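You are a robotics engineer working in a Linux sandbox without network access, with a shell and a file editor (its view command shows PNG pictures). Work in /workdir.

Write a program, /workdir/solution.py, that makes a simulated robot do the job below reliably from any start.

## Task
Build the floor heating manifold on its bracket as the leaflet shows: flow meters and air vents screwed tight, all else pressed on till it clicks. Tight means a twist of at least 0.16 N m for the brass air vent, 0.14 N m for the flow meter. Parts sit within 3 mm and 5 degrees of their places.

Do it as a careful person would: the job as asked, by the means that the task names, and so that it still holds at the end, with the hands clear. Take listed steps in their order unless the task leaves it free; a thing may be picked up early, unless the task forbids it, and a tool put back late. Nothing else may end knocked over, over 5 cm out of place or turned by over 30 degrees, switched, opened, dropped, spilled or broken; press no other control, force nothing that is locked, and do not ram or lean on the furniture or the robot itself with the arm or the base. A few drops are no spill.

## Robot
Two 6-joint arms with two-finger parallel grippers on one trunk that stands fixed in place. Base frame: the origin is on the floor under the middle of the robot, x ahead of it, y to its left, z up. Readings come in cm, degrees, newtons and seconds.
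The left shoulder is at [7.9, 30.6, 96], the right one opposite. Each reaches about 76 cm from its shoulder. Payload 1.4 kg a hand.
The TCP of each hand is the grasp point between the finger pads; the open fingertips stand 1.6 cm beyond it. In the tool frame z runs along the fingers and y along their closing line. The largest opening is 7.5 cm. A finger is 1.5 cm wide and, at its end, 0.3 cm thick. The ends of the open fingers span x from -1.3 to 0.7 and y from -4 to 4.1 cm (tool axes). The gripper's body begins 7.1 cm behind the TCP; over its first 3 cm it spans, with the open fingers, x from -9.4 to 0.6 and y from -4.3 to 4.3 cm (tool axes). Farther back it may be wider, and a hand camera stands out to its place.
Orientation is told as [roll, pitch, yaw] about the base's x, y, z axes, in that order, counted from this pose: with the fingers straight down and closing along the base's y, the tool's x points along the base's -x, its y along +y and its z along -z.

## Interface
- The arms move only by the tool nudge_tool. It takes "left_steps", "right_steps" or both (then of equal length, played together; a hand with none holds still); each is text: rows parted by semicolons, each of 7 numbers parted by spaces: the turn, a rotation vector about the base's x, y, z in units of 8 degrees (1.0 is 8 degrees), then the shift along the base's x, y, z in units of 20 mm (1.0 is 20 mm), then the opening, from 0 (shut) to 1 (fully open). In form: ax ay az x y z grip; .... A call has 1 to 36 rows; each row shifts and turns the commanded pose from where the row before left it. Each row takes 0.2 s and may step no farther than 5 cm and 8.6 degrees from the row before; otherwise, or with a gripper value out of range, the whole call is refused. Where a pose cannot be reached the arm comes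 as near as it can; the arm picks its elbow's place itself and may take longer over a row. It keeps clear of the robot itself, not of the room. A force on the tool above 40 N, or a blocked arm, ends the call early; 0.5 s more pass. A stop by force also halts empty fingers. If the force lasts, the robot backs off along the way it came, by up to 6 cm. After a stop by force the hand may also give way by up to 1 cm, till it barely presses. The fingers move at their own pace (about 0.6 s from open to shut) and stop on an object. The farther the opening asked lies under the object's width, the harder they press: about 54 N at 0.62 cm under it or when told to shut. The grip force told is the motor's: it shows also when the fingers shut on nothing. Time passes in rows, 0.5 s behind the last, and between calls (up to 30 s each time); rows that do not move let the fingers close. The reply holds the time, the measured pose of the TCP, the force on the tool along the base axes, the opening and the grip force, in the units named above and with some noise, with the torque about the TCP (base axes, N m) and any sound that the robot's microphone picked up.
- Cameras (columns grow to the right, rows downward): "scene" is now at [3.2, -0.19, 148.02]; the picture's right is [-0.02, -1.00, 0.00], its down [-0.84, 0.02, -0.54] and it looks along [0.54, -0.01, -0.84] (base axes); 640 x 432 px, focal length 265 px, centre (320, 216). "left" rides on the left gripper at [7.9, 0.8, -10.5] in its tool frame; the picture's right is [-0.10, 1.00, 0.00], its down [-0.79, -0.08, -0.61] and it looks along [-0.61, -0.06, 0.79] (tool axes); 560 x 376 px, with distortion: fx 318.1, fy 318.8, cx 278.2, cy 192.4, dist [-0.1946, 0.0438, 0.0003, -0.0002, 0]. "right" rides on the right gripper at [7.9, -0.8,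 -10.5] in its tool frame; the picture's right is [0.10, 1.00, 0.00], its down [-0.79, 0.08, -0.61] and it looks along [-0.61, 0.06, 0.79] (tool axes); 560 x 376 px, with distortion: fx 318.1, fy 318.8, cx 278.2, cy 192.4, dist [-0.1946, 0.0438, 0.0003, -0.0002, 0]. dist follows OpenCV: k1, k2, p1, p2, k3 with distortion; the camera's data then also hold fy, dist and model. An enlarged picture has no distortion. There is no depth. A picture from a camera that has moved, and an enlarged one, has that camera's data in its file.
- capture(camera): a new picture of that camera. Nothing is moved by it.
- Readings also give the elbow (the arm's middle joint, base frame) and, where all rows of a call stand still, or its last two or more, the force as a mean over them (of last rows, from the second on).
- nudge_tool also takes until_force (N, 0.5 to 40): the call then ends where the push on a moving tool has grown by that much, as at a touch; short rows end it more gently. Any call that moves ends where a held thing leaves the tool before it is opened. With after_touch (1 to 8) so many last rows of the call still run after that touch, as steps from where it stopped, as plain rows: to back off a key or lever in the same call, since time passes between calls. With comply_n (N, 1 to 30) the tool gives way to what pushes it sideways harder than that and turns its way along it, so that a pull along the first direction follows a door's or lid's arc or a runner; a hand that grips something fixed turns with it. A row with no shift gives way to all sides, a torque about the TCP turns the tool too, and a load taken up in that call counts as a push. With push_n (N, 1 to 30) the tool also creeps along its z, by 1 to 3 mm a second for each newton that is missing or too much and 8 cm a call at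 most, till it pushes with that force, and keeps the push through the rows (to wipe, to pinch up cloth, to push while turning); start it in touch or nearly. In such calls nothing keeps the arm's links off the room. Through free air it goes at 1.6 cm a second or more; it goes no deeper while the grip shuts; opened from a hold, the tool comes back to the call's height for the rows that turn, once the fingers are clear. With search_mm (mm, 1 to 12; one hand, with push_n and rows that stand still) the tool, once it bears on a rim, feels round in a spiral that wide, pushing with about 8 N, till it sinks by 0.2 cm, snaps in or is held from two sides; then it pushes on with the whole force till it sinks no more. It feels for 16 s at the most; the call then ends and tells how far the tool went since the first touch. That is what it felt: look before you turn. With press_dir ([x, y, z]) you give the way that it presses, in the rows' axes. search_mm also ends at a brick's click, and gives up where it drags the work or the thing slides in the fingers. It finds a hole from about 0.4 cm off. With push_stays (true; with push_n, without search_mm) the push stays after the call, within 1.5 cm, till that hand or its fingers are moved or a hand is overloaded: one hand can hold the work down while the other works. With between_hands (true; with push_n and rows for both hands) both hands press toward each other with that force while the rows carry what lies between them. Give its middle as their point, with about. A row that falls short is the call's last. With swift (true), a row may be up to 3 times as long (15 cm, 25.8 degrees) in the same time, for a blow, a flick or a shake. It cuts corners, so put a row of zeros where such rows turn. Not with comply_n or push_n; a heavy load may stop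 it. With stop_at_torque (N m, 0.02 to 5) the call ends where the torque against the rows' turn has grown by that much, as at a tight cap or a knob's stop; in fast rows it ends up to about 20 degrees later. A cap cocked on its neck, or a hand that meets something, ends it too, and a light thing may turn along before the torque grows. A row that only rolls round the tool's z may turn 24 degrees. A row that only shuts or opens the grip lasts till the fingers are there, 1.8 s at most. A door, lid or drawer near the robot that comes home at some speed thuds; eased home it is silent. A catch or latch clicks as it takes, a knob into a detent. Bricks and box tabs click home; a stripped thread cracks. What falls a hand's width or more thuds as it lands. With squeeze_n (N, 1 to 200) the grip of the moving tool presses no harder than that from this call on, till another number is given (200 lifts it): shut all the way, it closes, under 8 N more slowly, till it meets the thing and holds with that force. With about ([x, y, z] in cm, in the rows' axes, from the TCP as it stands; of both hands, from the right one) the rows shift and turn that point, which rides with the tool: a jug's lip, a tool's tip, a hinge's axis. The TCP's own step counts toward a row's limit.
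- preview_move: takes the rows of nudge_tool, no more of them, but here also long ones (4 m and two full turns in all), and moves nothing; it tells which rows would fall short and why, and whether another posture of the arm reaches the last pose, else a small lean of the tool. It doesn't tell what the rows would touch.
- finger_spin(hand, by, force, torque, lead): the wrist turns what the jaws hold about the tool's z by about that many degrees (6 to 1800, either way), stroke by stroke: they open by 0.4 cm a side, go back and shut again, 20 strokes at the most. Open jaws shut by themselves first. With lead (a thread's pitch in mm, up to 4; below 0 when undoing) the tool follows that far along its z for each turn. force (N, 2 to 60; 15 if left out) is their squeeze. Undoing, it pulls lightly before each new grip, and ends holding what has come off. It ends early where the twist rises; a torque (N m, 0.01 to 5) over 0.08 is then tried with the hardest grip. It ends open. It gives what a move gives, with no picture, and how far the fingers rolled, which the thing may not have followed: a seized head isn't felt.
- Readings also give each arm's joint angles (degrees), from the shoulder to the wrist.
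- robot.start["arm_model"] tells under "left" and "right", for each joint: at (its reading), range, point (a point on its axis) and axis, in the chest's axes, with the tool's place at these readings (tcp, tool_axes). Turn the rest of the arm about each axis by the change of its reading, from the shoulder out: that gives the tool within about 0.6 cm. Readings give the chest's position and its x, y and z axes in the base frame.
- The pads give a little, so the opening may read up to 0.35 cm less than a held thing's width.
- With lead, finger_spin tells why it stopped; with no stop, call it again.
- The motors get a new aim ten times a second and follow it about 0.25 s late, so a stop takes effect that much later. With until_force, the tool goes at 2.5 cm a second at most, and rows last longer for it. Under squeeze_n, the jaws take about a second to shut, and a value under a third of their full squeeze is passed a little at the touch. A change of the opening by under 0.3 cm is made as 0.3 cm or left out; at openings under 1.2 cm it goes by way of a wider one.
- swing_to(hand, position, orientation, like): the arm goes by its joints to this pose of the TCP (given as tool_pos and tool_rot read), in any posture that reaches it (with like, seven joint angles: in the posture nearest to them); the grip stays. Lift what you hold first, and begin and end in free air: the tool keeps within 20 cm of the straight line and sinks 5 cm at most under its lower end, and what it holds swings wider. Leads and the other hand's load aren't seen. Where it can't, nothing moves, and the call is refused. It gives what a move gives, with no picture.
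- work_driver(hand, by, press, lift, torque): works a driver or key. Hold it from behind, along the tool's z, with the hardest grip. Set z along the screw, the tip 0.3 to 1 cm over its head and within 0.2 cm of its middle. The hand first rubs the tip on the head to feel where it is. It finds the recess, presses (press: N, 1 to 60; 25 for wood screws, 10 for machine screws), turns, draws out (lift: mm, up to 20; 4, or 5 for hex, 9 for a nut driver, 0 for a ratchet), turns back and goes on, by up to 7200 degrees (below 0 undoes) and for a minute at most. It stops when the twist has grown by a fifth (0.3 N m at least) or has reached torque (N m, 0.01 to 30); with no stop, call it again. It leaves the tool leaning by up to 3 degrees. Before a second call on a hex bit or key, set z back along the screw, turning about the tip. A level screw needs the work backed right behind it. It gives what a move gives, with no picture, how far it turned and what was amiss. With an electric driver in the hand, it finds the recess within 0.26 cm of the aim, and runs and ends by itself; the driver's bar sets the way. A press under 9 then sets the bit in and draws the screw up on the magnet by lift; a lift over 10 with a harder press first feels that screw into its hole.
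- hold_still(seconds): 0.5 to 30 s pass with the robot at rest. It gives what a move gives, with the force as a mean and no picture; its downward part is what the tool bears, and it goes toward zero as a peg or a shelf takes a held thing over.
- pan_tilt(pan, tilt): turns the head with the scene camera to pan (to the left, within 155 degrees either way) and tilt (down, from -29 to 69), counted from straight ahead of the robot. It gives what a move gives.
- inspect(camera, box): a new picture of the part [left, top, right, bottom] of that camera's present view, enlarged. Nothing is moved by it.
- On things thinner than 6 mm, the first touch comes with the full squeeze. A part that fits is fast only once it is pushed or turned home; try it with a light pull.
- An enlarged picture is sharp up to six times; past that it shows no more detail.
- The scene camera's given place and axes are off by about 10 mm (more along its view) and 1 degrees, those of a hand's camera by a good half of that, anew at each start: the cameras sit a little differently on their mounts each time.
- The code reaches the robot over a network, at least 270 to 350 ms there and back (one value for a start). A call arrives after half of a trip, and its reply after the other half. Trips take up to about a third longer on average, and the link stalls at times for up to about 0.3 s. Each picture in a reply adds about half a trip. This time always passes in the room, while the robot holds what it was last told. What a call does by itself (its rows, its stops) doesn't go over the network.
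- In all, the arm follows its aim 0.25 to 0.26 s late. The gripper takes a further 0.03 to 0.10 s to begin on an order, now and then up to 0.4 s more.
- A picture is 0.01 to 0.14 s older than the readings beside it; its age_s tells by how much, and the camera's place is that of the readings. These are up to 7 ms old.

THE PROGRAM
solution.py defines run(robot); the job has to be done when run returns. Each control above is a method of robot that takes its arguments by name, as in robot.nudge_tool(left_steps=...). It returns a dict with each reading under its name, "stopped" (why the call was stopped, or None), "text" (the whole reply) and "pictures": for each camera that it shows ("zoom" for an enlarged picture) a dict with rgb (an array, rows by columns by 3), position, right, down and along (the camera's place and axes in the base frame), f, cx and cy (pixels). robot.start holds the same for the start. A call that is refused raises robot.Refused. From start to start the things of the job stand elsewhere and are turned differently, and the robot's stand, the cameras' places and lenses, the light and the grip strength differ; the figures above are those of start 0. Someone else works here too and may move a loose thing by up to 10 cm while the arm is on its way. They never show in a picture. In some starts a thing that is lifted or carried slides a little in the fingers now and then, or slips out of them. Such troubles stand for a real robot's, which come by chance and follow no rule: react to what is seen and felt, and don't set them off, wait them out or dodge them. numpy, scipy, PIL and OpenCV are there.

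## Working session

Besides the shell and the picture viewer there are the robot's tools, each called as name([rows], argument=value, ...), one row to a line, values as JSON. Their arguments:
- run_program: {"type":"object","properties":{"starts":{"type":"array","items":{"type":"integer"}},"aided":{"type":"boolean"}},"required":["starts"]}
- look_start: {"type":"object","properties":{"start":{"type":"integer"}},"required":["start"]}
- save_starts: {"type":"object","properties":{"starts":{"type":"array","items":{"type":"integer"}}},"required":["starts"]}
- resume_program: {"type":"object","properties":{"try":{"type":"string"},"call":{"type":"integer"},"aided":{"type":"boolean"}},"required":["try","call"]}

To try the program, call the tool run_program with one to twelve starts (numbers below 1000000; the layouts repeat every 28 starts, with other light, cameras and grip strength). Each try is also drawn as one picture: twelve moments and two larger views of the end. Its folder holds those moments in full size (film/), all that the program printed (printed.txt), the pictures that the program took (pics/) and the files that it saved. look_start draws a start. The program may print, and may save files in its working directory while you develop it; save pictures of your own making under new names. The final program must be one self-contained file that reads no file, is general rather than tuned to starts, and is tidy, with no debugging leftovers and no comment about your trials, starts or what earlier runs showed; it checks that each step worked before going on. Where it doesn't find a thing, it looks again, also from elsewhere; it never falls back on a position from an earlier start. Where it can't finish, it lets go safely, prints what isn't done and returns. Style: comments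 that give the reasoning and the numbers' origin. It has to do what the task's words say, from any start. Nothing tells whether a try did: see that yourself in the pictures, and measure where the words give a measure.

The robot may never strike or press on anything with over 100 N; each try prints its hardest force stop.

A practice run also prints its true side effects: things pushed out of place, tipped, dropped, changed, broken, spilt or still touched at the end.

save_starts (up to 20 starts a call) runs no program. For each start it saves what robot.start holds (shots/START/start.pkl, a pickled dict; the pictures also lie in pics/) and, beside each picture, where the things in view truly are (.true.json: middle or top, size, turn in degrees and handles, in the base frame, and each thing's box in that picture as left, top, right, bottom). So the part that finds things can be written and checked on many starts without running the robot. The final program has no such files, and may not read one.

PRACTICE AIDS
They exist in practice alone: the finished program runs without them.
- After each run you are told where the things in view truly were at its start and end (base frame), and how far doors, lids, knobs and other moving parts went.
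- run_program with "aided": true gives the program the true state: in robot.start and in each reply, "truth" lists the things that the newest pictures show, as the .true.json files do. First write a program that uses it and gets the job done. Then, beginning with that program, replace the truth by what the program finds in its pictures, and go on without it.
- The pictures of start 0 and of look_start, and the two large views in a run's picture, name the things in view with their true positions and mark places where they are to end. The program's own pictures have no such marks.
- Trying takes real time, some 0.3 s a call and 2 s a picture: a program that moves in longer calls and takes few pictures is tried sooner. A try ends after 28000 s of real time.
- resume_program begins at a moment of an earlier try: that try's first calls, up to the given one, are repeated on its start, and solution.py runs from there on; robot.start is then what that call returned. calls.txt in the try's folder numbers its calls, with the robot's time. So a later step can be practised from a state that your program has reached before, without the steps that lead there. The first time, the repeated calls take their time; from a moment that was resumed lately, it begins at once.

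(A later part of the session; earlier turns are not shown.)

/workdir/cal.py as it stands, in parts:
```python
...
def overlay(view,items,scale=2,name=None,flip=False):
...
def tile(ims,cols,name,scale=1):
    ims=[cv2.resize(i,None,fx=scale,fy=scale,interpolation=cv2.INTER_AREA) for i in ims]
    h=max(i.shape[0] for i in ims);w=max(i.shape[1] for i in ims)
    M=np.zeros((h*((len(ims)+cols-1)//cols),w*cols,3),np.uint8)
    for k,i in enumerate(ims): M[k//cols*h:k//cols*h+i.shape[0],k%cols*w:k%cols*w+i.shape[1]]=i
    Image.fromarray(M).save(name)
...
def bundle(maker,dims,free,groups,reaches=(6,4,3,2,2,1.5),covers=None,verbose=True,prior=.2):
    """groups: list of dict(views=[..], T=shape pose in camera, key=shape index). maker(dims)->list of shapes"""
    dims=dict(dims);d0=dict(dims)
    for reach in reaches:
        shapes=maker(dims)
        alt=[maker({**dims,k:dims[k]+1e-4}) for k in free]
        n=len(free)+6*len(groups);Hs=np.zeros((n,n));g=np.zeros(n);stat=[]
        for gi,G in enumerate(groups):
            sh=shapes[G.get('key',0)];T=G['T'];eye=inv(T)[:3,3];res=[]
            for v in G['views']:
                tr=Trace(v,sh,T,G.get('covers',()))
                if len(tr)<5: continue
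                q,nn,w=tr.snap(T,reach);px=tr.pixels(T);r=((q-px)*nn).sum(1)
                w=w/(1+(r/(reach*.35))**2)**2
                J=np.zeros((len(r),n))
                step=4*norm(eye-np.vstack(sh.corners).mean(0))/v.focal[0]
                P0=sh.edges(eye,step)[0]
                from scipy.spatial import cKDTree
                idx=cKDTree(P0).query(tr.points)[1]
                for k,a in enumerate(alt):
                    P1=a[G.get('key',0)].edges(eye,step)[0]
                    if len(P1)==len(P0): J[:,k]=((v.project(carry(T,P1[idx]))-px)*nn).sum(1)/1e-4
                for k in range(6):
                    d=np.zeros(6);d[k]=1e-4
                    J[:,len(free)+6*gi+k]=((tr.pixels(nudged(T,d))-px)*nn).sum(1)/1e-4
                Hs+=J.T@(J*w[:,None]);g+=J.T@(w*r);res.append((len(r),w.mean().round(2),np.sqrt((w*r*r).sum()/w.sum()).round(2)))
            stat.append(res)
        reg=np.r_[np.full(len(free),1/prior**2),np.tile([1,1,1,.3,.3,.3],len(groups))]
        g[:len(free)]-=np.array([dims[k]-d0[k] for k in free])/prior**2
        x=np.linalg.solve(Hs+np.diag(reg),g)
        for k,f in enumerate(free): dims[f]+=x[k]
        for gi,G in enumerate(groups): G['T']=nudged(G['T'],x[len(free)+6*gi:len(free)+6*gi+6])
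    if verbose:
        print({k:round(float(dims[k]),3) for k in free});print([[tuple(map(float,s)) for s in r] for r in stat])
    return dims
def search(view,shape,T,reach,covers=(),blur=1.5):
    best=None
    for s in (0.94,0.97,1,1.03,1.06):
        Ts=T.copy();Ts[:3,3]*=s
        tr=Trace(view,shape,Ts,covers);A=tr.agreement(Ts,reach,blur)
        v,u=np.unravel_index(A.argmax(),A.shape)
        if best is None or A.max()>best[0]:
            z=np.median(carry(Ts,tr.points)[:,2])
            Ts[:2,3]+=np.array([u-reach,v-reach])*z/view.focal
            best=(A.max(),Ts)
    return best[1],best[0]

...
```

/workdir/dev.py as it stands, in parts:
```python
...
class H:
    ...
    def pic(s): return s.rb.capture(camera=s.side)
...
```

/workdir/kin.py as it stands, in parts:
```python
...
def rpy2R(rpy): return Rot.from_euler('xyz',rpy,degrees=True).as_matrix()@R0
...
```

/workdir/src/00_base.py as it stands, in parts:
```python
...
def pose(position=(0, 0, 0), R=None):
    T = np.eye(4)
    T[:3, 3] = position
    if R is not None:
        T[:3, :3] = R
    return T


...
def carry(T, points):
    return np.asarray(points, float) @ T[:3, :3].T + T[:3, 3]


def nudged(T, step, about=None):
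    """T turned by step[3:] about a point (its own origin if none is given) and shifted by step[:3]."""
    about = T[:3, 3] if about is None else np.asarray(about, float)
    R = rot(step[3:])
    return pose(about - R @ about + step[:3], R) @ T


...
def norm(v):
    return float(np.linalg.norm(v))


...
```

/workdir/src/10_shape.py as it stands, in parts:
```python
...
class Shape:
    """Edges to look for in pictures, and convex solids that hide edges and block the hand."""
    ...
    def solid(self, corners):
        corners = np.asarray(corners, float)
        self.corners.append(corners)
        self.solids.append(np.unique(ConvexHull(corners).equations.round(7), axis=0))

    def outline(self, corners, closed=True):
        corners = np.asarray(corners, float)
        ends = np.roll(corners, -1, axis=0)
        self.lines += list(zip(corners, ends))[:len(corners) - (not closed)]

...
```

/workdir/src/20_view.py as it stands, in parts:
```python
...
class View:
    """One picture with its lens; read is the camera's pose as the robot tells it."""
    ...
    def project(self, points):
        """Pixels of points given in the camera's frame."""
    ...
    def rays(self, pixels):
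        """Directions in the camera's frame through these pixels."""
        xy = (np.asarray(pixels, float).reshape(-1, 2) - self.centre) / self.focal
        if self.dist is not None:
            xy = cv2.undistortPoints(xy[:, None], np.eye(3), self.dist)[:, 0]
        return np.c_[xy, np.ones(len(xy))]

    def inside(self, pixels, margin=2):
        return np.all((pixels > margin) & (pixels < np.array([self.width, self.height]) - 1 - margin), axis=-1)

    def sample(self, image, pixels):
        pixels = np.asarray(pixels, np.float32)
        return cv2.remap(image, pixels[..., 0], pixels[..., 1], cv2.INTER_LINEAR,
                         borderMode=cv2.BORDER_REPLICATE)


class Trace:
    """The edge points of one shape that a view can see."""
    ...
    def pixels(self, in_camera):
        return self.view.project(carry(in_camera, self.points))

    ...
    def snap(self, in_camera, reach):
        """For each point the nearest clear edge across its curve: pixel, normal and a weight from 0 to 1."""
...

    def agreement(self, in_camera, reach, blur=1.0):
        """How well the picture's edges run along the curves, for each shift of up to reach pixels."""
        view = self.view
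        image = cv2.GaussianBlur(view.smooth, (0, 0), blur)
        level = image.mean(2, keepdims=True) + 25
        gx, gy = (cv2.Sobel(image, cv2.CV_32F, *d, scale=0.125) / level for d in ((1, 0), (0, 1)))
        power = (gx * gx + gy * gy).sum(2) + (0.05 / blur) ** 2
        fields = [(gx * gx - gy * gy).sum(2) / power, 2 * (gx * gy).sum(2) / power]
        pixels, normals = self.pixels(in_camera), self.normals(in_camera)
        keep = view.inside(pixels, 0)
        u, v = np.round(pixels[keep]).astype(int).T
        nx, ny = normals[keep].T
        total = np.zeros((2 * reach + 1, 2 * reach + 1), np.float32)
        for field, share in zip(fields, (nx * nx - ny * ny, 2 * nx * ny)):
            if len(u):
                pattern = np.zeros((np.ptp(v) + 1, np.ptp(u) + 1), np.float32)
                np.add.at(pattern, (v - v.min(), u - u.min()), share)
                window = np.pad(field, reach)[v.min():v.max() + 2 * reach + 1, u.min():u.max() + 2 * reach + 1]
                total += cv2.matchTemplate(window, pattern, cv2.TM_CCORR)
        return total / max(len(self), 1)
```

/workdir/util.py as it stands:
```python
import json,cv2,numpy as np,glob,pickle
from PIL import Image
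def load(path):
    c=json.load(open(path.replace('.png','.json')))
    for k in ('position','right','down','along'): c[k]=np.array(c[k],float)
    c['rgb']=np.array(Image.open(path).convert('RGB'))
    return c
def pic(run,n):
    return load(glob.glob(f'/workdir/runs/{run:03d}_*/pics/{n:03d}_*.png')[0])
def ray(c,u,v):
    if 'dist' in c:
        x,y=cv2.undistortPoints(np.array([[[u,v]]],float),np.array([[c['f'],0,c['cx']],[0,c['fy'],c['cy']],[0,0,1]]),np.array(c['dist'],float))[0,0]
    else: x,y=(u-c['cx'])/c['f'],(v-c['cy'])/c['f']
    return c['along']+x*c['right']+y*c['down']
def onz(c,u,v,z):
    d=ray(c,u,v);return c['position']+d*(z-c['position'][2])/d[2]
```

View /workdir/tmp/a.png

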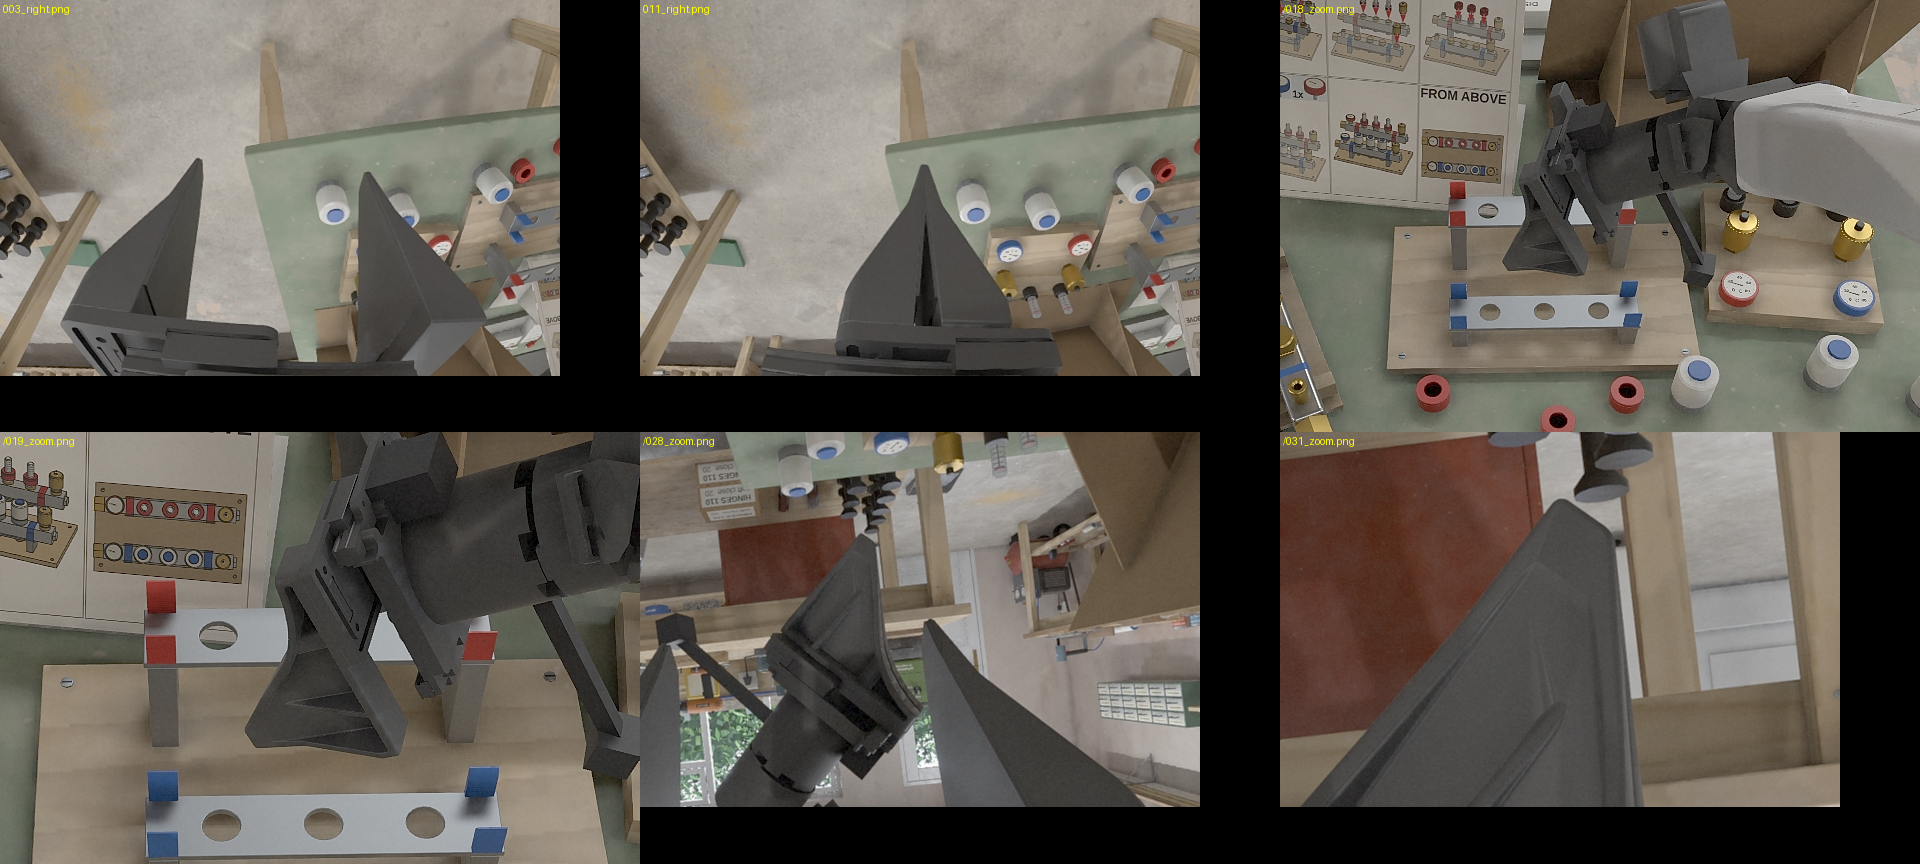

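```bash
cd /workdir; cat > c2.py <<'EOF'
from cal import *
from kin import rpy2R
# side view rectified onto the tool's x-z plane
Tt=pose([46.17,-13.95,96.06],rpy2R([0,-45.5,20.5]))
ims=[]
for n,(x0,x1,z0,z1,s) in ((30,(-12,11,-17,3,32)),(31,(-4,2,-3.2,2.2,118))):
    v=View(pic(8,n))
    X,Z=np.meshgrid(np.arange(x0,x1,1/s),np.arange(z0,z1,1/s))
    P=np.stack([X,np.full_like(X,0.3 if n==31 else 1),Z],-1)
    im=v.sample(v.rgb,v.project(carry(inv(v.read)@Tt,P)))
    im=(255*(im/255)**.6).astype('uint8')
    st=2 if n==30 else .5
    for x in np.arange(np.ceil(x0/st)*st,x1,st): cv2.line(im,(int((x-x0)*s),0),(int((x-x0)*s),2000),(0,255,0),1);cv2.putText(im,'%g'%x,(int((x-x0)*s)+2,12),0,.4,(255,255,0))
    for z in np.arange(np.ceil(z0/st)*st,z1,st): cv2.line(im,(0,int((z-z0)*s)),(2000,int((z-z0)*s)),(0,255,0),1);cv2.putText(im,'%g'%z,(2,int((z-z0)*s)-2),0,.4,(255,255,0))
    ims.append(im)
tile(ims,2,'tmp/a.png')
ims=[]
for n,T in ((3,pose([23.71,-49.79,98.01],rpy2R([.1,.4,-10.7]))),(11,pose([23.75,-49.87,97.98],rpy2R([0,.2,-10.7])))):
    v=View(pic(8,n));print(inv(T)@v.read)
    y0,y1,z0,z1,s=-8,8,-8,2.5,45
    Y,Z=np.meshgrid(np.arange(y0,y1,1/s),np.arange(z0,z1,1/s))
    im=v.sample(v.rgb,v.project(carry(inv(v.read)@T,np.stack([np.full_like(Y,.5),Y,Z],-1))))
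    im=(255*(im/255)**.6).astype('uint8')
    for x in np.arange(y0,y1,1): cv2.line(im,(int((x-y0)*s),0),(int((x-y0)*s),2000),(0,255,0),1);cv2.putText(im,'%g'%x,(int((x-y0)*s)+2,12),0,.4,(255,255,0))
    for z in np.arange(z0,z1,1): cv2.line(im,(0,int((z-z0)*s)),(2000,int((z-z0)*s)),(0,255,0),1);cv2.putText(im,'%g'%z,(2,int((z-z0)*s)-2),0,.4,(255,255,0))
    ims.append(im)
tile(ims,2,'tmp/b.png')
EOF
python3 c2.py
```

```text
[[  0.099  -0.786  -0.61    7.94 ]
 [  0.995   0.079   0.06   -0.735]
 [  0.001  -0.613   0.79  -10.476]
 [  0.      0.      0.      1.   ]]
[[  0.1    -0.787  -0.609   7.923]
 [  0.995   0.079   0.06   -0.706]
 [  0.001  -0.612   0.791 -10.502]
 [  0.      0.      0.      1.   ]]
```

View /workdir/tmp/a.png

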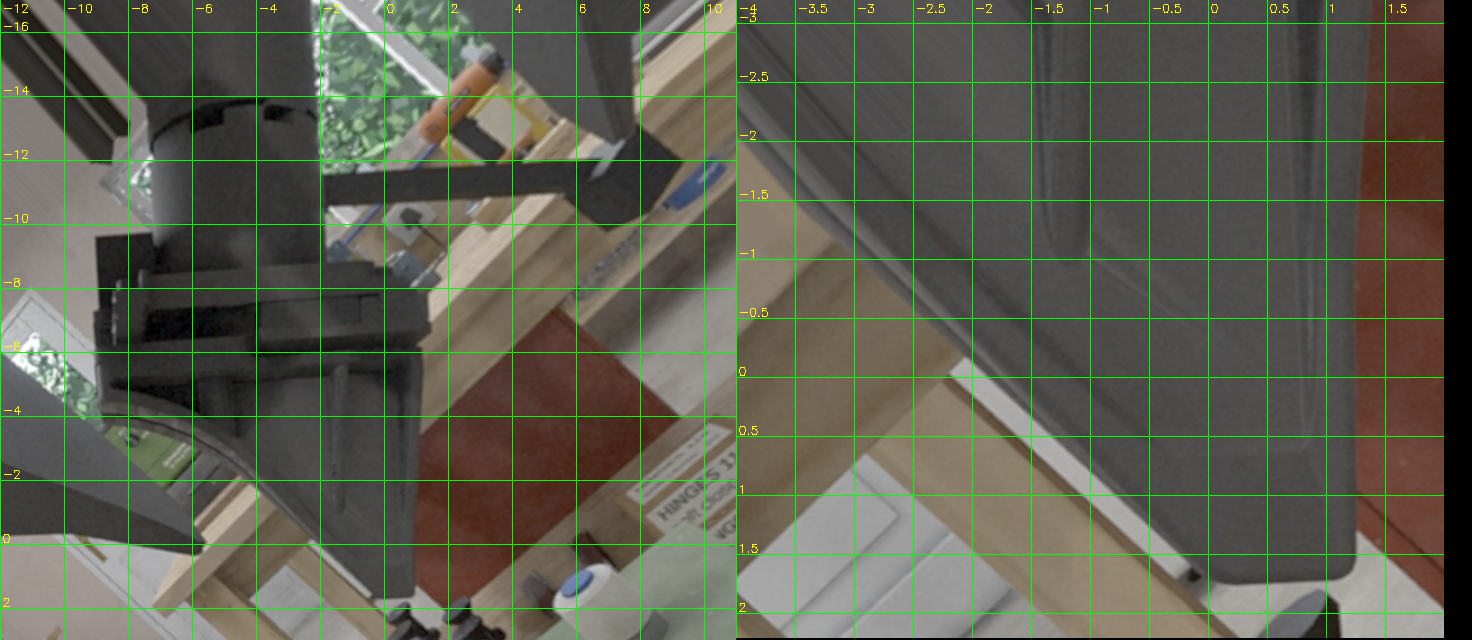

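View /workdir/tmp/b.png

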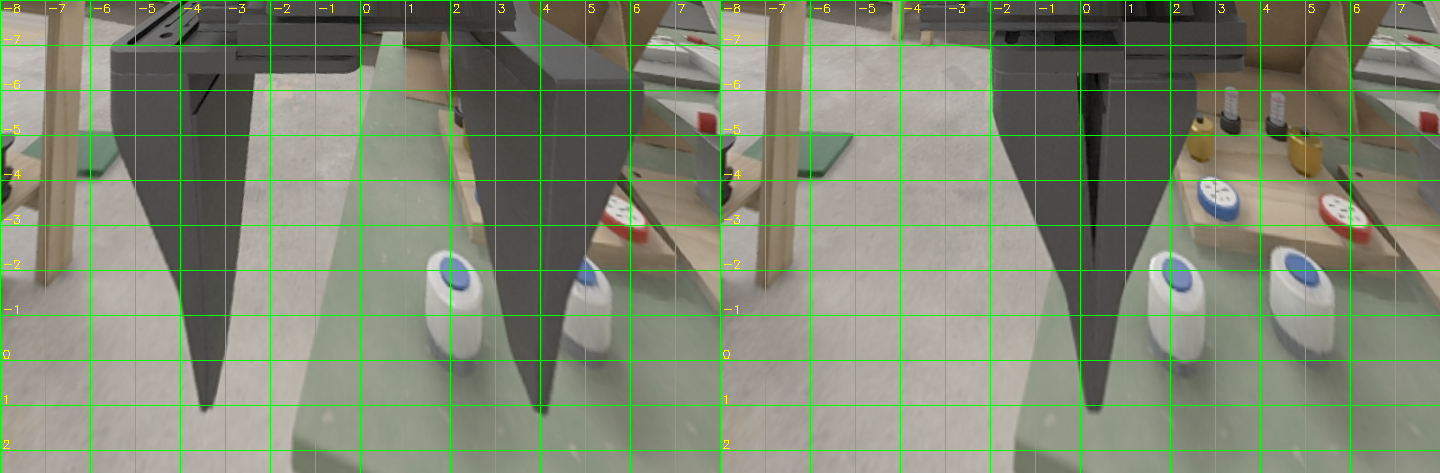

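```bash
cd /workdir; cat > c3.py <<'EOF'
from cal import *
import pickle
def mount(side):
    s=1 if side=='left' else -1
    R=np.array([[-.0998*s,.995,0],[-.787,-.079*s,-.612],[-.609,-.061*s,.791]]).T
    return pose([7.93,.8*s,-10.5],Rotation.from_matrix(R).as_matrix())
D=dict(xf=.62,t0=.2,z1=-1.5,t1=.66,z2=-4.9,t2=2.05,t3=2.1,zb=-6.35,xb1=-2.4,xb2=-4.6,yb1=0.,yb2=.1,xp=.8,xb0=-.75,ztip=1.6,tb1=2.05,xf2=.62)
def fingers(d,w,side):
    s=Shape();m=1 if side=='right' else -1
    for sg in (-1,1):
        Y=lambda t:sg*(w/2+t)
        outer=[(d['xf'],Y(d['t0']),1.45),(d['xf'],Y(d['t1']),d['z1']),(d['xf2'],Y(d['t2']),d['z2'])]
        back=[(d['xb0'],Y(0),1.45),(d['xb1'],Y(d['yb1']),0),(d['xb2'],Y(d['yb2']),-2.3)]
        s.outline(outer,False);s.outline(back,False)
        s.outline([(d['xf2'],Y(d['t2']+.02),d['z2']-.3),(d['xf2'],Y(d['t3']),-6.2)],False)
        s.outline([(-.4,Y(.03),d['ztip']),(-.4,Y(.17),d['ztip'])],False)
        s.solid([(.55,Y(0),1.5),(.55,Y(.15),1.5),(-.5,Y(0),1.5),(-.5,Y(.15),1.5),(.55,Y(0),-1.5),(.55,Y(.55),-1.5),(-3.6,Y(.1),-1.5),(-3.6,Y(.55),-1.5)])
    s.outline([(d['xp'],m*(-w/2+.8),d['zb']),(d['xp'],m*(-w/2+3.0),d['zb'])],False)
    return s
cfg=[(7.51,'right'),(7.51,'left'),(3.8,'right'),(0.,'right')]
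def mk(d): return [fingers(d,*c) for c in cfg]
if __name__=='__main__':
  G=[]
  for st in range(18):
    S=pickle.load(open(f'shots/{st}/start.pkl','rb'))
    for k,side in enumerate(('right','left')):
        v=View(S['pictures'][side]);T=inv(mount(side))
        T,sc=search(v,mk(D)[k],T,30,blur=1.5)
        G.append(dict(views=[v],T=T,key=k,side=side,sc=sc))
  print([round(float(g['sc']),2) for g in G])
  bundle(mk,D,[],G,(10,8,6,5,4),verbose=False)
  D=bundle(mk,D,[k for k in D if k not in('xf','ztip')],G,(5,4,4,3,3,2,2,2),prior=.1)
  for side in ('right','left'):
    E=np.array([gap(inv(g['T']),mount(side)) for g in G if g['side']==side]);print(side,np.median(E,0),E.std(0));print(E)
  ims=[]
  for g in G[:4]:
    v=g['views'][0];ims.append(overlay(v,[(Trace(v,mk(D)[g['key']],g['T']).pixels(g['T']),(0,255,0))],1.5)[200:])
  tile(ims,2,'tmp/a.png')
  pickle.dump((D,G[0]['T']),open('tmp/fing.pkl','wb'))
  for n,k in ((3,0),(4,0),(7,2),(8,2),(11,3),(12,3)):
    g=dict(views=[View(pic(8,n))],T=G[0]['T'],key=k);bundle(mk,D,[],[g],(6,4,3,2,2));print(n,carry(g['T'],[0,0,0]),carry(G[0]['T'],[0,0,0]))
EOF
time python3 c3.py
```

```text
[0.83, 0.69, 0.72, 0.78, 0.62, 0.71, 0.81, 0.71, 0.52, 0.56, 0.79, 0.85, 0.86, 0.74, 0.9, 0.78, 0.72, 0.74, 0.78, 0.67, 0.87, 0.66, 0.8, 0.7, 0.83, 0.71, 0.69, 0.53, 0.56, 0.49, 0.83, 0.47, 0.67, 0.64, 0.88, 0.71]
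{'t0': 0.267, 'z1': -1.198, 't1': 0.643, 'z2': -5.096, 't2': 2.064, 't3': 2.065, 'zb': -6.389, 'xb1': -2.268, 'xb2': -4.353, 'yb1': 0.012, 'yb2': 0.101, 'xp': 0.668, 'xb0': -0.942, 'tb1': 2.05, 'xf2': 0.588}
[[(155.0, 0.84, 0.16)], [(156.0, 0.49, 0.33)], [(168.0, 0.46, 0.35)], [(153.0, 0.49, 0.32)], [(170.0, 0.69, 0.27)], [(168.0, 0.69, 0.26)], [(157.0, 0.78, 0.16)], [(163.0, 0.71, 0.23)], [(175.0, 0.72, 0.26)], [(168.0, 0.39, 0.32)], [(158.0, 0.82, 0.21)], [(158.0, 0.83, 0.17)], [(153.0, 0.79, 0.21)], [(158.0, 0.48, 0.34)], [(148.0, 0.85, 0.18)], [(158.0, 0.71, 0.24)], [(154.0, 0.5, 0.33)], [(167.0, 0.52, 0.31)], [(168.0, 0.71, 0.25)], [(155.0, 0.73, 0.24)], [(146.0, 0.53, 0.34)], [(168.0, 0.77, 0.2)], [(157.0, 0.83, 0.18)], [(145.0, 0.77, 0.21)], [(157.0, 0.7, 0.24)], [(168.0, 0.78, 0.2)], [(166.0, 0.76, 0.24)], [(170.0, 0.67, 0.25)], [(170.0, 0.35, 0.38)], [(170.0, 0.45, 0.31)], [(153.0, 0.88, 0.16)], [(173.0, 0.58, 0.29)], [(170.0, 0.81, 0.2)], [(167.0, 0.52, 0.31)], [(153.0, 0.86, 0.16)], [(166.0, 0.54, 0.29)]]
right [-0.579 -0.394 -0.118 -0.439  3.22  -0.812] [0.521 0.584 0.511 0.87  0.544 1.467]
[[-0.257 -0.159 -0.275  0.409  3.132  0.265]
 [-1.211 -0.924  0.416 -1.324  2.864 -3.567]
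 [-1.509 -0.833  0.375 -0.655  2.618 -0.99 ]
 [-0.201 -0.029 -0.044 -0.511  4.195 -0.351]
 [-1.67  -0.477  0.486 -1.994  2.385 -2.865]
 [-0.947 -0.859 -0.375  0.187  2.967 -0.655]
 [-0.582 -0.324 -0.611 -0.356  3.368 -0.859]
 [-0.058 -0.032 -0.765  0.172  3.308 -0.817]
 [-0.383  0.802 -0.393 -0.493  2.985  0.743]
 [-0.484 -0.454  0.693  0.658  3.828 -1.171]
 [-0.025  0.032 -0.955 -1.136  3.492  0.362]
 [-0.835  0.097 -0.384  0.384  3.382 -0.435]
 [-0.074 -0.384  0.135 -0.668  3.362 -1.071]
 [-1.044 -0.997  0.246 -0.635  3.016 -1.363]
 [-1.217 -2.048  0.687 -2.945  1.634 -5.576]
 [-0.576 -0.676 -0.751 -0.34   3.45  -0.53 ]
 [-1.264 -0.403  0.467  0.097  3.115 -0.808]
 [-0.089 -0.076 -0.191 -0.385  3.404 -0.577]]
left [-0.79   0.06   0.311  0.475  2.862  0.172] [0.392 0.319 0.455 0.725 0.672 0.735]
[[-0.222 -0.244 -0.19   0.348  2.861  0.099]
 [ 0.377  0.07  -0.29   0.415  2.325 -0.598]
 [-0.833  0.271  0.401  0.097  3.378  1.088]
 [-0.704 -0.406  0.289  0.405  3.837  0.181]
 [-0.821  0.304  0.333 -0.949  0.909 -0.894]
 [-0.379 -0.004  0.061 -0.739  2.885  0.683]
 [-0.62   0.249 -0.04   0.611  1.996  0.313]
 [-0.447  0.049 -0.109  0.869  2.863  1.283]
 [-0.665 -0.295  0.429  1.187  2.808 -0.428]
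 [-0.91   0.513 -0.706 -0.182  3.477  0.487]
 [-0.869 -0.007  0.455 -0.727  3.086  0.067]
 [-0.07   0.442 -1.169  0.744  3.464 -0.029]
 [-0.759 -0.153  0.44  -0.819  3.081 -0.522]
 [-0.855  0.257  0.639  1.376  3.522  1.129]
 [-1.206  0.5    0.411  1.24   2.429  1.415]
 [-1.274  0.397  0.538  0.812  2.684  1.672]
 [-0.828 -0.637  0.349  1.     2.128  0.164]
 [-1.002 -0.084  0.116  0.534  2.534 -0.379]]
{}
[[(157.0, 0.82, 0.19)]]
3 [ 0.253  0.264 13.238] [ 0.244  0.25  13.258]
{}
[[(180.0, 0.8, 0.22)]]
4 [ 0.228  0.214 13.308] [ 0.244  0.25  13.258]
{}
[[(156.0, 0.84, 0.18)]]
7 [ 0.225  0.25  13.101] [ 0.244  0.25  13.258]
{}
[[(262.0, 0.68, 0.28)]]
8 [ 0.218  0.194 13.19 ] [ 0.244  0.25  13.258]
{}
[[(125.0, 0.63, 0.23)]]
11 [ 0.218  0.368 13.062] [ 0.244  0.25  13.258]
{}
[[(212.0, 0.81, 0.16)]]
12 [ 0.228  0.296 13.518] [ 0.244  0.25  13.258]
real	0m9.451s
user	0m11.340s
sys	0m0.819s
```

View /workdir/tmp/a.png

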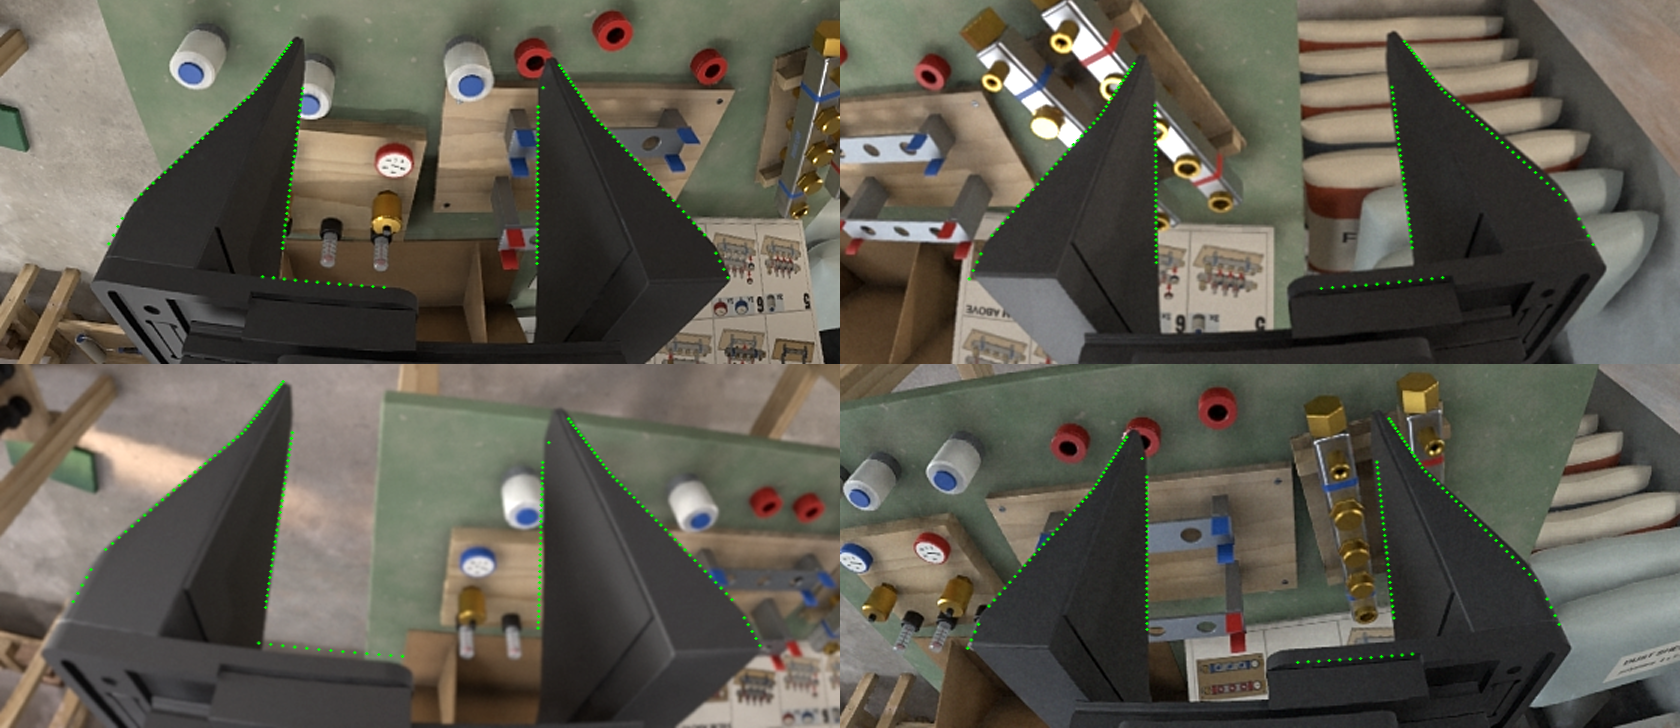

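```bash
cd /workdir; python3 - <<'EOF'
s=open('src/20_view.py').read()
i=s.index('    def agreement(')
s=s[:i]+'''
class Sight:
    """A shape expected in a view; place(x) gives its pose in the camera's frame for the unknowns x."""

    def __init__(self, view, shape, place, covers=()):
        self.view, self.shape, self.place, self.covers = view, shape, place, covers

    def trace(self, x, spacing=4.0):
        covers = self.covers(x) if callable(self.covers) else self.covers
        return Trace(self.view, self.shape, self.place(x), covers, spacing)

    def slopes(self, trace, x, sigma):
        """The trace's pixels, and how they move for one sigma of each unknown."""
        pixels = trace.pixels(self.place(x))
        moved = [trace.pixels(self.place(x + 1e-3 * step)) for step in np.diag(sigma)]
        return pixels, (np.stack(moved, -1) - pixels[..., None]) / 1e-3


class Fit:
    """The unknowns x (zero give or take sigma) that lay the sights' edges on those of the pictures."""

    def __init__(self, sights, sigma, search=True):
        self.sights, self.sigma = sights, np.asarray(sigma, float)
        starts, reach = self.search() if search else ([np.zeros(len(sigma))], 5.0)
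        tried = [self.refine(x, [reach, 0.7 * reach, 0.5 * reach]) for x in starts] if len(starts) > 1 else []
        x = max(tried, key=lambda t: t[1] - 0.004 * norm(t[0] / self.sigma) ** 2)[0] if tried else starts[0]
        reaches = [r for r in (reach, 0.7 * reach) if r > 4 and not tried] + [4, 3, 2.5, 2, 2]
        self.x, self.support, self.count, self.cov = self.refine(x, reaches)

    def search(self, span=2.6, budget=40000):
        """Scores a grid over the prior, finest where the edges move most; gives its best distinct peaks."""
        zero = np.zeros(len(self.sigma))
        traces = [(sight, sight.trace(zero)) for sight in self.sights]
        thin = max(1, sum(len(trace) for _, trace in traces) // 160)
        terms = []
        for sight, trace in traces:
            if len(trace):
                pixels, slopes = sight.slopes(trace, zero, self.sigma)
                terms.append((sight.view, pixels[::thin], slopes[::thin], trace.normals(sight.place(zero))[::thin]))
        if not terms:
            return [zero], 5.0
        across = np.vstack([np.einsum('ni,nik->nk', normals, slopes) for _, _, slopes, normals in terms])
        power, axes = np.linalg.eigh(across.T @ across / len(across))
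        swing, pitch = np.sqrt(np.maximum(power, 1e-9)), 1.5
        while np.prod(2 * np.floor(span * swing / pitch + 0.5) + 1) > budget:
            pitch *= 1.1
        ticks = [np.arange(-n, n + 1) * pitch / s for s, n in zip(swing, np.floor(span * swing / pitch + 0.5))]
        grid = np.stack(np.meshgrid(*ticks, indexing='ij'), -1).reshape(-1, len(swing))
        grid = grid[np.linalg.norm(grid, axis=1) < span + 1.0]
        units = (grid @ axes.T).astype(np.float32)
        score = np.zeros(len(grid))
        for view, pixels, slopes, normals in terms:
            field = view.grain(max(1.0, 0.8 * pitch))
            nx, ny = normals.T
            along = np.c_[nx * nx - ny * ny, 2 * nx * ny].astype(np.float32).ravel()
            for i in range(0, len(grid), 8000):
                at = (units[i:i + 8000] @ slopes.reshape(-1, len(swing)).T.astype(np.float32)
                      + pixels.ravel().astype(np.float32)).reshape(-1, len(pixels), 2)
                score[i:i + 8000] += cv2.remap(field, at, None, cv2.INTER_NEAREST).reshape(len(at), -1) @ along
        score = score / len(across) - 0.003 * (grid ** 2).sum(1)
        starts, best = [], score.max()
        while len(starts) < 4 and score.max() >= best - 0.3 * abs(best):
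            k = np.argmax(score)
            starts.append(units[k] * self.sigma)
            score[np.linalg.norm((grid - grid[k]) * swing, axis=1) < 2.2 * pitch] = -np.inf
        return starts, max(5.0, 2.2 * pitch)

    def refine(self, x, reaches):
        """Gauss-Newton on snapped edges; also gives the share of the edges found, their number and x's covariance."""
        x = np.array(x, float)
        for turn, reach in enumerate(reaches):
            if turn % 3 == 0:
                traces = [(sight, sight.trace(x)) for sight in self.sights]
            rows, misses, weights, noise = [np.zeros((0, len(x)))], [[]], [[]], [[]]
            for sight, trace in traces:
                if len(trace):
                    in_camera = sight.place(x)
                    found, normals, weight = trace.snap(in_camera, reach)
                    pixels, slopes = sight.slopes(trace, x, self.sigma)
                    rows.append(np.einsum('ni,nik->nk', normals, slopes))
                    misses.append(np.einsum('ni,ni->n', normals, found - pixels))
                    weights.append(weight)
                    # The models are good to about 0.3 mm, which is more pixels the closer the view.
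                    noise.append(np.hypot(0.8, 0.03 * sight.view.focal[0] / carry(in_camera, trace.points)[:, 2]))
            rows, misses, weights, noise = np.vstack(rows), *map(np.concatenate, (misses, weights, noise))
            step = np.zeros(len(x))
            for _ in range(3):
                trust = weights / (1 + ((misses - rows @ step) / (0.5 * reach)) ** 2) ** 2 / noise ** 2
                information = rows.T @ (rows * trust[:, None]) + np.eye(len(x))
                step = np.linalg.solve(information, rows.T @ (trust * misses) - x / self.sigma)
            x = x + step * self.sigma
        hits = weights * np.exp(-0.5 * ((misses - rows @ step) / np.maximum(1.0, 0.4 * noise)) ** 2)
        return x, hits.sum() / max(len(hits), 1), len(hits), np.linalg.inv(information) * np.outer(self.sigma, self.sigma)

'''
s=s.replace('''    def inside(self''','''    def grain(self, blur):
        """At each pixel the direction of the edge there (cosine and sine of twice its angle), faded where weak."""
        image = cv2.GaussianBlur(self.smooth, (0, 0), blur)
        level = image.mean(2, keepdims=True) + 25
        gx, gy = (cv2.Sobel(image, cv2.CV_32F, *d, scale=0.125) / level for d in ((1, 0), (0, 1)))
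        power = (gx * gx + gy * gy).sum(2) + (0.06 / blur) ** 2
        return np.dstack([(gx * gx - gy * gy).sum(2) / power, 2 * (gx * gy).sum(2) / power]).astype(np.float32)

    def inside(self''')
open('src/20_view.py','w').write(s)
s=open('cal.py').read()
s=s[:s.index('def search(')]
s=s.replace("for k in range(6):\n                    d=np.zeros(6);d[k]=1e-4\n                    J[:,len(free)+6*gi+k]=((tr.pixels(nudged(T,d))","for k in range(6):\n                    d=np.zeros(6);d[k]=1e-4\n                    J[:,len(free)+6*gi+k]=((tr.pixels(nudged(T,d))")
s=s.replace("        x=np.linalg.solve(Hs+np.diag(reg),g)","""        for gi,G in enumerate(groups):
            if 'prior' in G:
                sl=slice(len(free)+6*gi,len(free)+6*gi+6);reg[sl]=1/np.array(G['sig'])**2;g[sl]+=gap(G['prior'],G['T'])*reg[sl]
        x=np.linalg.solve(Hs+np.diag(reg),g)""")
s+='''
def locate(view,shape,T,sig,covers=(),about=None):
    F=Fit([Sight(view,shape,lambda x:nudged(T,x,about),covers)],sig)
    return nudged(T,F.x,about),F.support
'''
open('cal.py','w').write(s)
s=open('c3.py').read()
s=s.replace("T,sc=search(v,mk(D)[k],T,30,blur=1.5)","T0=T;T,sc=locate(v,mk(D)[k],T,[.4,.4,.4,.5,.5,.5])").replace("side=side,sc=sc)","side=side,sc=sc,prior=T0,sig=[.4,.4,.4,.1,.1,.1])")
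s=s.replace("        s.solid([(.55,Y(0),1.5),(.55,Y(.15),1.5),(-.5,Y(0),1.5),(-.5,Y(.15),1.5),(.55,Y(0),-1.5),(.55,Y(.55),-1.5),(-3.6,Y(.1),-1.5),(-3.6,Y(.55),-1.5)])","        s.solid([(x,Y(y),z) for x in (-.1,0) for y in (.2,.21) for z in (-1,-1.1)])")
s=s.replace("s.outline([(-.4,Y(.03),d['ztip']),(-.4,Y(.17),d['ztip'])],False)","s.outline([(d['xt'],Y(.02),d['ztip']),(d['xt'],Y(.18),d['ztip'])],False)").replace("xf2=.62","xf2=.62,xt=.55").replace("z1=-1.5,t1=.66,z2=-4.9","z1=-1.2,t1=.64,z2=-5.0")
s=s.replace("bundle(mk,D,[],G,(10,8,6,5,4),verbose=False)","").replace("not in('xf','ztip')","not in('ztip',)").replace(";print(E)","")
s=s.replace("print(side,np.median(E,0),E.std(0))","print(side,np.median(E,0),E.std(0),np.abs(E).max(0))")
open('c3.py','w').write(s)
EOF
time python3 c3.py
```

```text
[0.82, 0.74, 0.67, 0.74, 0.76, 0.74, 0.67, 0.68, 0.74, 0.78, 0.81, 0.76, 0.78, 0.76, 0.8, 0.73, 0.81, 0.73, 0.73, 0.77, 0.76, 0.74, 0.77, 0.77, 0.74, 0.77, 0.78, 0.64, 0.58, 0.75, 0.81, 0.7, 0.77, 0.7, 0.8, 0.74]
{'xf': 0.529, 't0': 0.243, 'z1': -1.133, 't1': 0.708, 'z2': -4.952, 't2': 2.231, 't3': 2.25, 'zb': -6.405, 'xb1': -2.224, 'xb2': -4.265, 'yb1': 0.054, 'yb2': 0.192, 'xp': 0.755, 'xb0': -0.777, 'tb1': 2.05, 'xf2': 0.591, 'xt': 0.476}
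[[(171.0, 0.8, 0.19)], [(171.0, 0.69, 0.27)], [(193.0, 0.67, 0.27)], [(165.0, 0.7, 0.22)], [(193.0, 0.68, 0.27)], [(184.0, 0.77, 0.21)], [(178.0, 0.51, 0.29)], [(184.0, 0.65, 0.28)], [(195.0, 0.67, 0.27)], [(184.0, 0.68, 0.27)], [(178.0, 0.82, 0.2)], [(178.0, 0.53, 0.35)], [(171.0, 0.82, 0.19)], [(178.0, 0.73, 0.23)], [(165.0, 0.84, 0.19)], [(178.0, 0.61, 0.31)], [(171.0, 0.77, 0.23)], [(184.0, 0.72, 0.25)], [(184.0, 0.44, 0.41)], [(171.0, 0.71, 0.25)], [(164.0, 0.46, 0.41)], [(186.0, 0.64, 0.3)], [(178.0, 0.77, 0.22)], [(164.0, 0.47, 0.38)], [(175.0, 0.68, 0.28)], [(184.0, 0.63, 0.3)], [(184.0, 0.83, 0.18)], [(193.0, 0.39, 0.46)], [(184.0, 0.31, 0.37)], [(195.0, 0.73, 0.23)], [(169.0, 0.82, 0.19)], [(193.0, 0.71, 0.23)], [(193.0, 0.84, 0.17)], [(184.0, 0.77, 0.19)], [(171.0, 0.81, 0.2)], [(184.0, 0.78, 0.2)]]
right [ 0.085 -0.111  0.199  0.008  0.001  0.003] [0.555 0.376 0.521 0.132 0.039 0.055] [1.19  0.775 0.972 0.195 0.073 0.102]
left [-0.245  0.017  0.242 -0.017 -0.002  0.002] [0.439 0.341 0.497 0.128 0.04  0.053] [0.865 0.835 0.943 0.226 0.073 0.083]
{}
[[(171.0, 0.86, 0.16)]]
3 [ 0.233  0.124 13.422] [ 0.266  0.118 13.416]
{}
[[(209.0, 0.85, 0.19)]]
4 [ 0.216  0.067 13.503] [ 0.266  0.118 13.416]
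{}
[[(171.0, 0.79, 0.21)]]
7 [ 0.233  0.115 13.378] [ 0.266  0.118 13.416]
{}
[[(299.0, 0.59, 0.34)]]
8 [ 0.236  0.014 13.593] [ 0.266  0.118 13.416]
{}
[[(171.0, 0.5, 0.27)]]
11 [ 0.253  0.285 13.559] [ 0.266  0.118 13.416]
{}
[[(323.0, 0.35, 0.31)]]
12 [ 0.253  0.226 13.477] [ 0.266  0.118 13.416]
real	0m5.368s
user	0m9.430s
sys	0m0.271s
```

```bash
cd /workdir; sed -i 's/sig=\[.4,.4,.4,.1,.1,.1\]/sig=[.3,.3,.3,.3,.3,.3]/; s/\[.4,.4,.4,.5,.5,.5\]/[.5,.5,.5,.6,.6,.6]/; s/xf=.62,t0=.2,z1=-1.2,t1=.64,z2=-5.0,t2=2.05,t3=2.1/xf=.55,t0=.24,z1=-1.15,t1=.7,z2=-4.95,t2=2.2,t3=2.22/; s/xb1=-2.4,xb2=-4.6,yb1=0.,yb2=.1/xb1=-2.25,xb2=-4.3,yb1=0.05,yb2=.18/' c3.py
python3 - <<'EOF'
s=open('c3.py').read()
s=s.replace("  print([round","""  for n,k in ((7,2),(11,3)):
    pass
  print([round""")
s=s.replace("bundle(mk,D,[],[g],(6,4,3,2,2))","g['prior']=G[0]['T'];g['sig']=[1,1,1,.01,.01,.01];bundle(mk,D,[],[g],(6,4,3,2,2),verbose=False)")
open('c3.py','w').write(s)
EOF
python3 c3.py; cat > c4.py <<'EOF'
from cal import *
for a,b in (((8,3),(8,4)),((7,7),(7,8)),((7,7),(7,9)),((7,27),(7,28)),((7,21),(7,22)),((8,17),(8,18)),((8,17),(8,19))):
    A,B=View(pic(*a)),View(pic(*b))
    U,V=np.meshgrid(np.arange(B.width),np.arange(B.height))
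    W=A.sample(A.smooth,A.project(B.rays(np.c_[U.ravel(),V.ravel()])).reshape(B.height,B.width,2)).mean(2)
    k=B.focal[0]/A.focal[0]
    Bs=cv2.GaussianBlur(B.smooth,(0,0),k).mean(2)
    M=np.eye(2,3,dtype='float32')
    cc,M=cv2.findTransformECC(Bs,W,M,cv2.MOTION_AFFINE)
    c=np.array([B.width/2,B.height/2,1])
    print(a,b,'zoom %.2f'%k,round(cc,3),'shift in coarse px',(M@c-c[:2])/k,M[:,:2].ravel())
EOF
python3 c4.py
```

```text
[0.88, 0.89, 0.88, 0.84, 0.89, 0.89, 0.86, 0.88, 0.9, 0.86, 0.92, 0.9, 0.93, 0.89, 0.93, 0.9, 0.88, 0.88, 0.91, 0.89, 0.91, 0.88, 0.9, 0.88, 0.91, 0.87, 0.93, 0.86, 0.89, 0.89, 0.94, 0.86, 0.91, 0.87, 0.91, 0.87]
{'xf': 0.58, 't0': 0.223, 'z1': -1.189, 't1': 0.7, 'z2': -4.953, 't2': 2.244, 't3': 2.264, 'zb': -6.412, 'xb1': -2.051, 'xb2': -4.113, 'yb1': 0.032, 'yb2': 0.174, 'xp': 0.73, 'xb0': -0.686, 'tb1': 2.05, 'xf2': 0.607, 'xt': 0.479}
[[(171.0, 0.82, 0.18)], [(171.0, 0.82, 0.16)], [(189.0, 0.7, 0.25)], [(163.0, 0.64, 0.26)], [(191.0, 0.8, 0.19)], [(186.0, 0.81, 0.18)], [(171.0, 0.66, 0.26)], [(182.0, 0.73, 0.24)], [(193.0, 0.84, 0.17)], [(182.0, 0.76, 0.22)], [(176.0, 0.86, 0.16)], [(178.0, 0.82, 0.19)], [(171.0, 0.84, 0.18)], [(175.0, 0.8, 0.17)], [(165.0, 0.91, 0.12)], [(176.0, 0.74, 0.24)], [(171.0, 0.84, 0.18)], [(182.0, 0.8, 0.2)], [(186.0, 0.75, 0.22)], [(171.0, 0.77, 0.21)], [(160.0, 0.73, 0.25)], [(186.0, 0.81, 0.19)], [(176.0, 0.88, 0.14)], [(160.0, 0.78, 0.2)], [(171.0, 0.79, 0.21)], [(186.0, 0.76, 0.22)], [(184.0, 0.85, 0.16)], [(189.0, 0.73, 0.23)], [(199.0, 0.84, 0.15)], [(191.0, 0.77, 0.2)], [(167.0, 0.91, 0.12)], [(191.0, 0.76, 0.2)], [(191.0, 0.87, 0.15)], [(182.0, 0.81, 0.17)], [(171.0, 0.86, 0.16)], [(182.0, 0.82, 0.19)]]
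right [ 0.113 -0.141  0.09  -0.006  0.001  0.051] [0.564 0.375 0.589 0.354 0.228 0.138] [1.09  0.777 1.246 0.676 0.598 0.351]
left [-0.197 -0.005  0.222  0.016  0.004 -0.057] [0.442 0.329 0.506 0.388 0.215 0.179] [0.956 0.814 0.996 0.821 0.38  0.364]
3 [ 0.254  0.126 13.472] [ 0.254  0.12  13.481]
4 [ 0.261  0.062 13.563] [ 0.254  0.12  13.481]
7 [ 0.241  0.108 13.431] [ 0.254  0.12  13.481]
8 [ 0.258  0.067 13.574] [ 0.254  0.12  13.481]
11 [ 0.229  0.219 13.723] [ 0.254  0.12  13.481]
12 [ 0.241  0.165 14.313] [ 0.254  0.12  13.481]
(8, 3) (8, 4) zoom 2.40 0.998 shift in coarse px [-0.01   0.204] [1.001 0.    0.    1.003]
(7, 7) (7, 8) zoom 3.38 0.983 shift in coarse px [0.073 0.355] [ 1.    -0.002  0.003  1.004]
(7, 7) (7, 9) zoom 3.17 0.994 shift in coarse px [0.162 0.397] [1.001 0.004 0.004 1.009]
(7, 27) (7, 28) zoom 1.75 0.991 shift in coarse px [ 0.078 -0.064] [ 1.001 -0.002 -0.001  1.   ]
(7, 21) (7, 22) zoom 1.69 0.984 shift in coarse px [0.047 0.163] [ 0.999 -0.002 -0.001  1.   ]
(8, 17) (8, 18) zoom 3.20 0.987 shift in coarse px [ 0.033 -0.043] [ 1.001  0.    -0.001  1.   ]
(8, 17) (8, 19) zoom 6.00 0.985 shift in coarse px [ 0.002 -0.079] [ 1.003 -0.001 -0.001  1.   ]
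```

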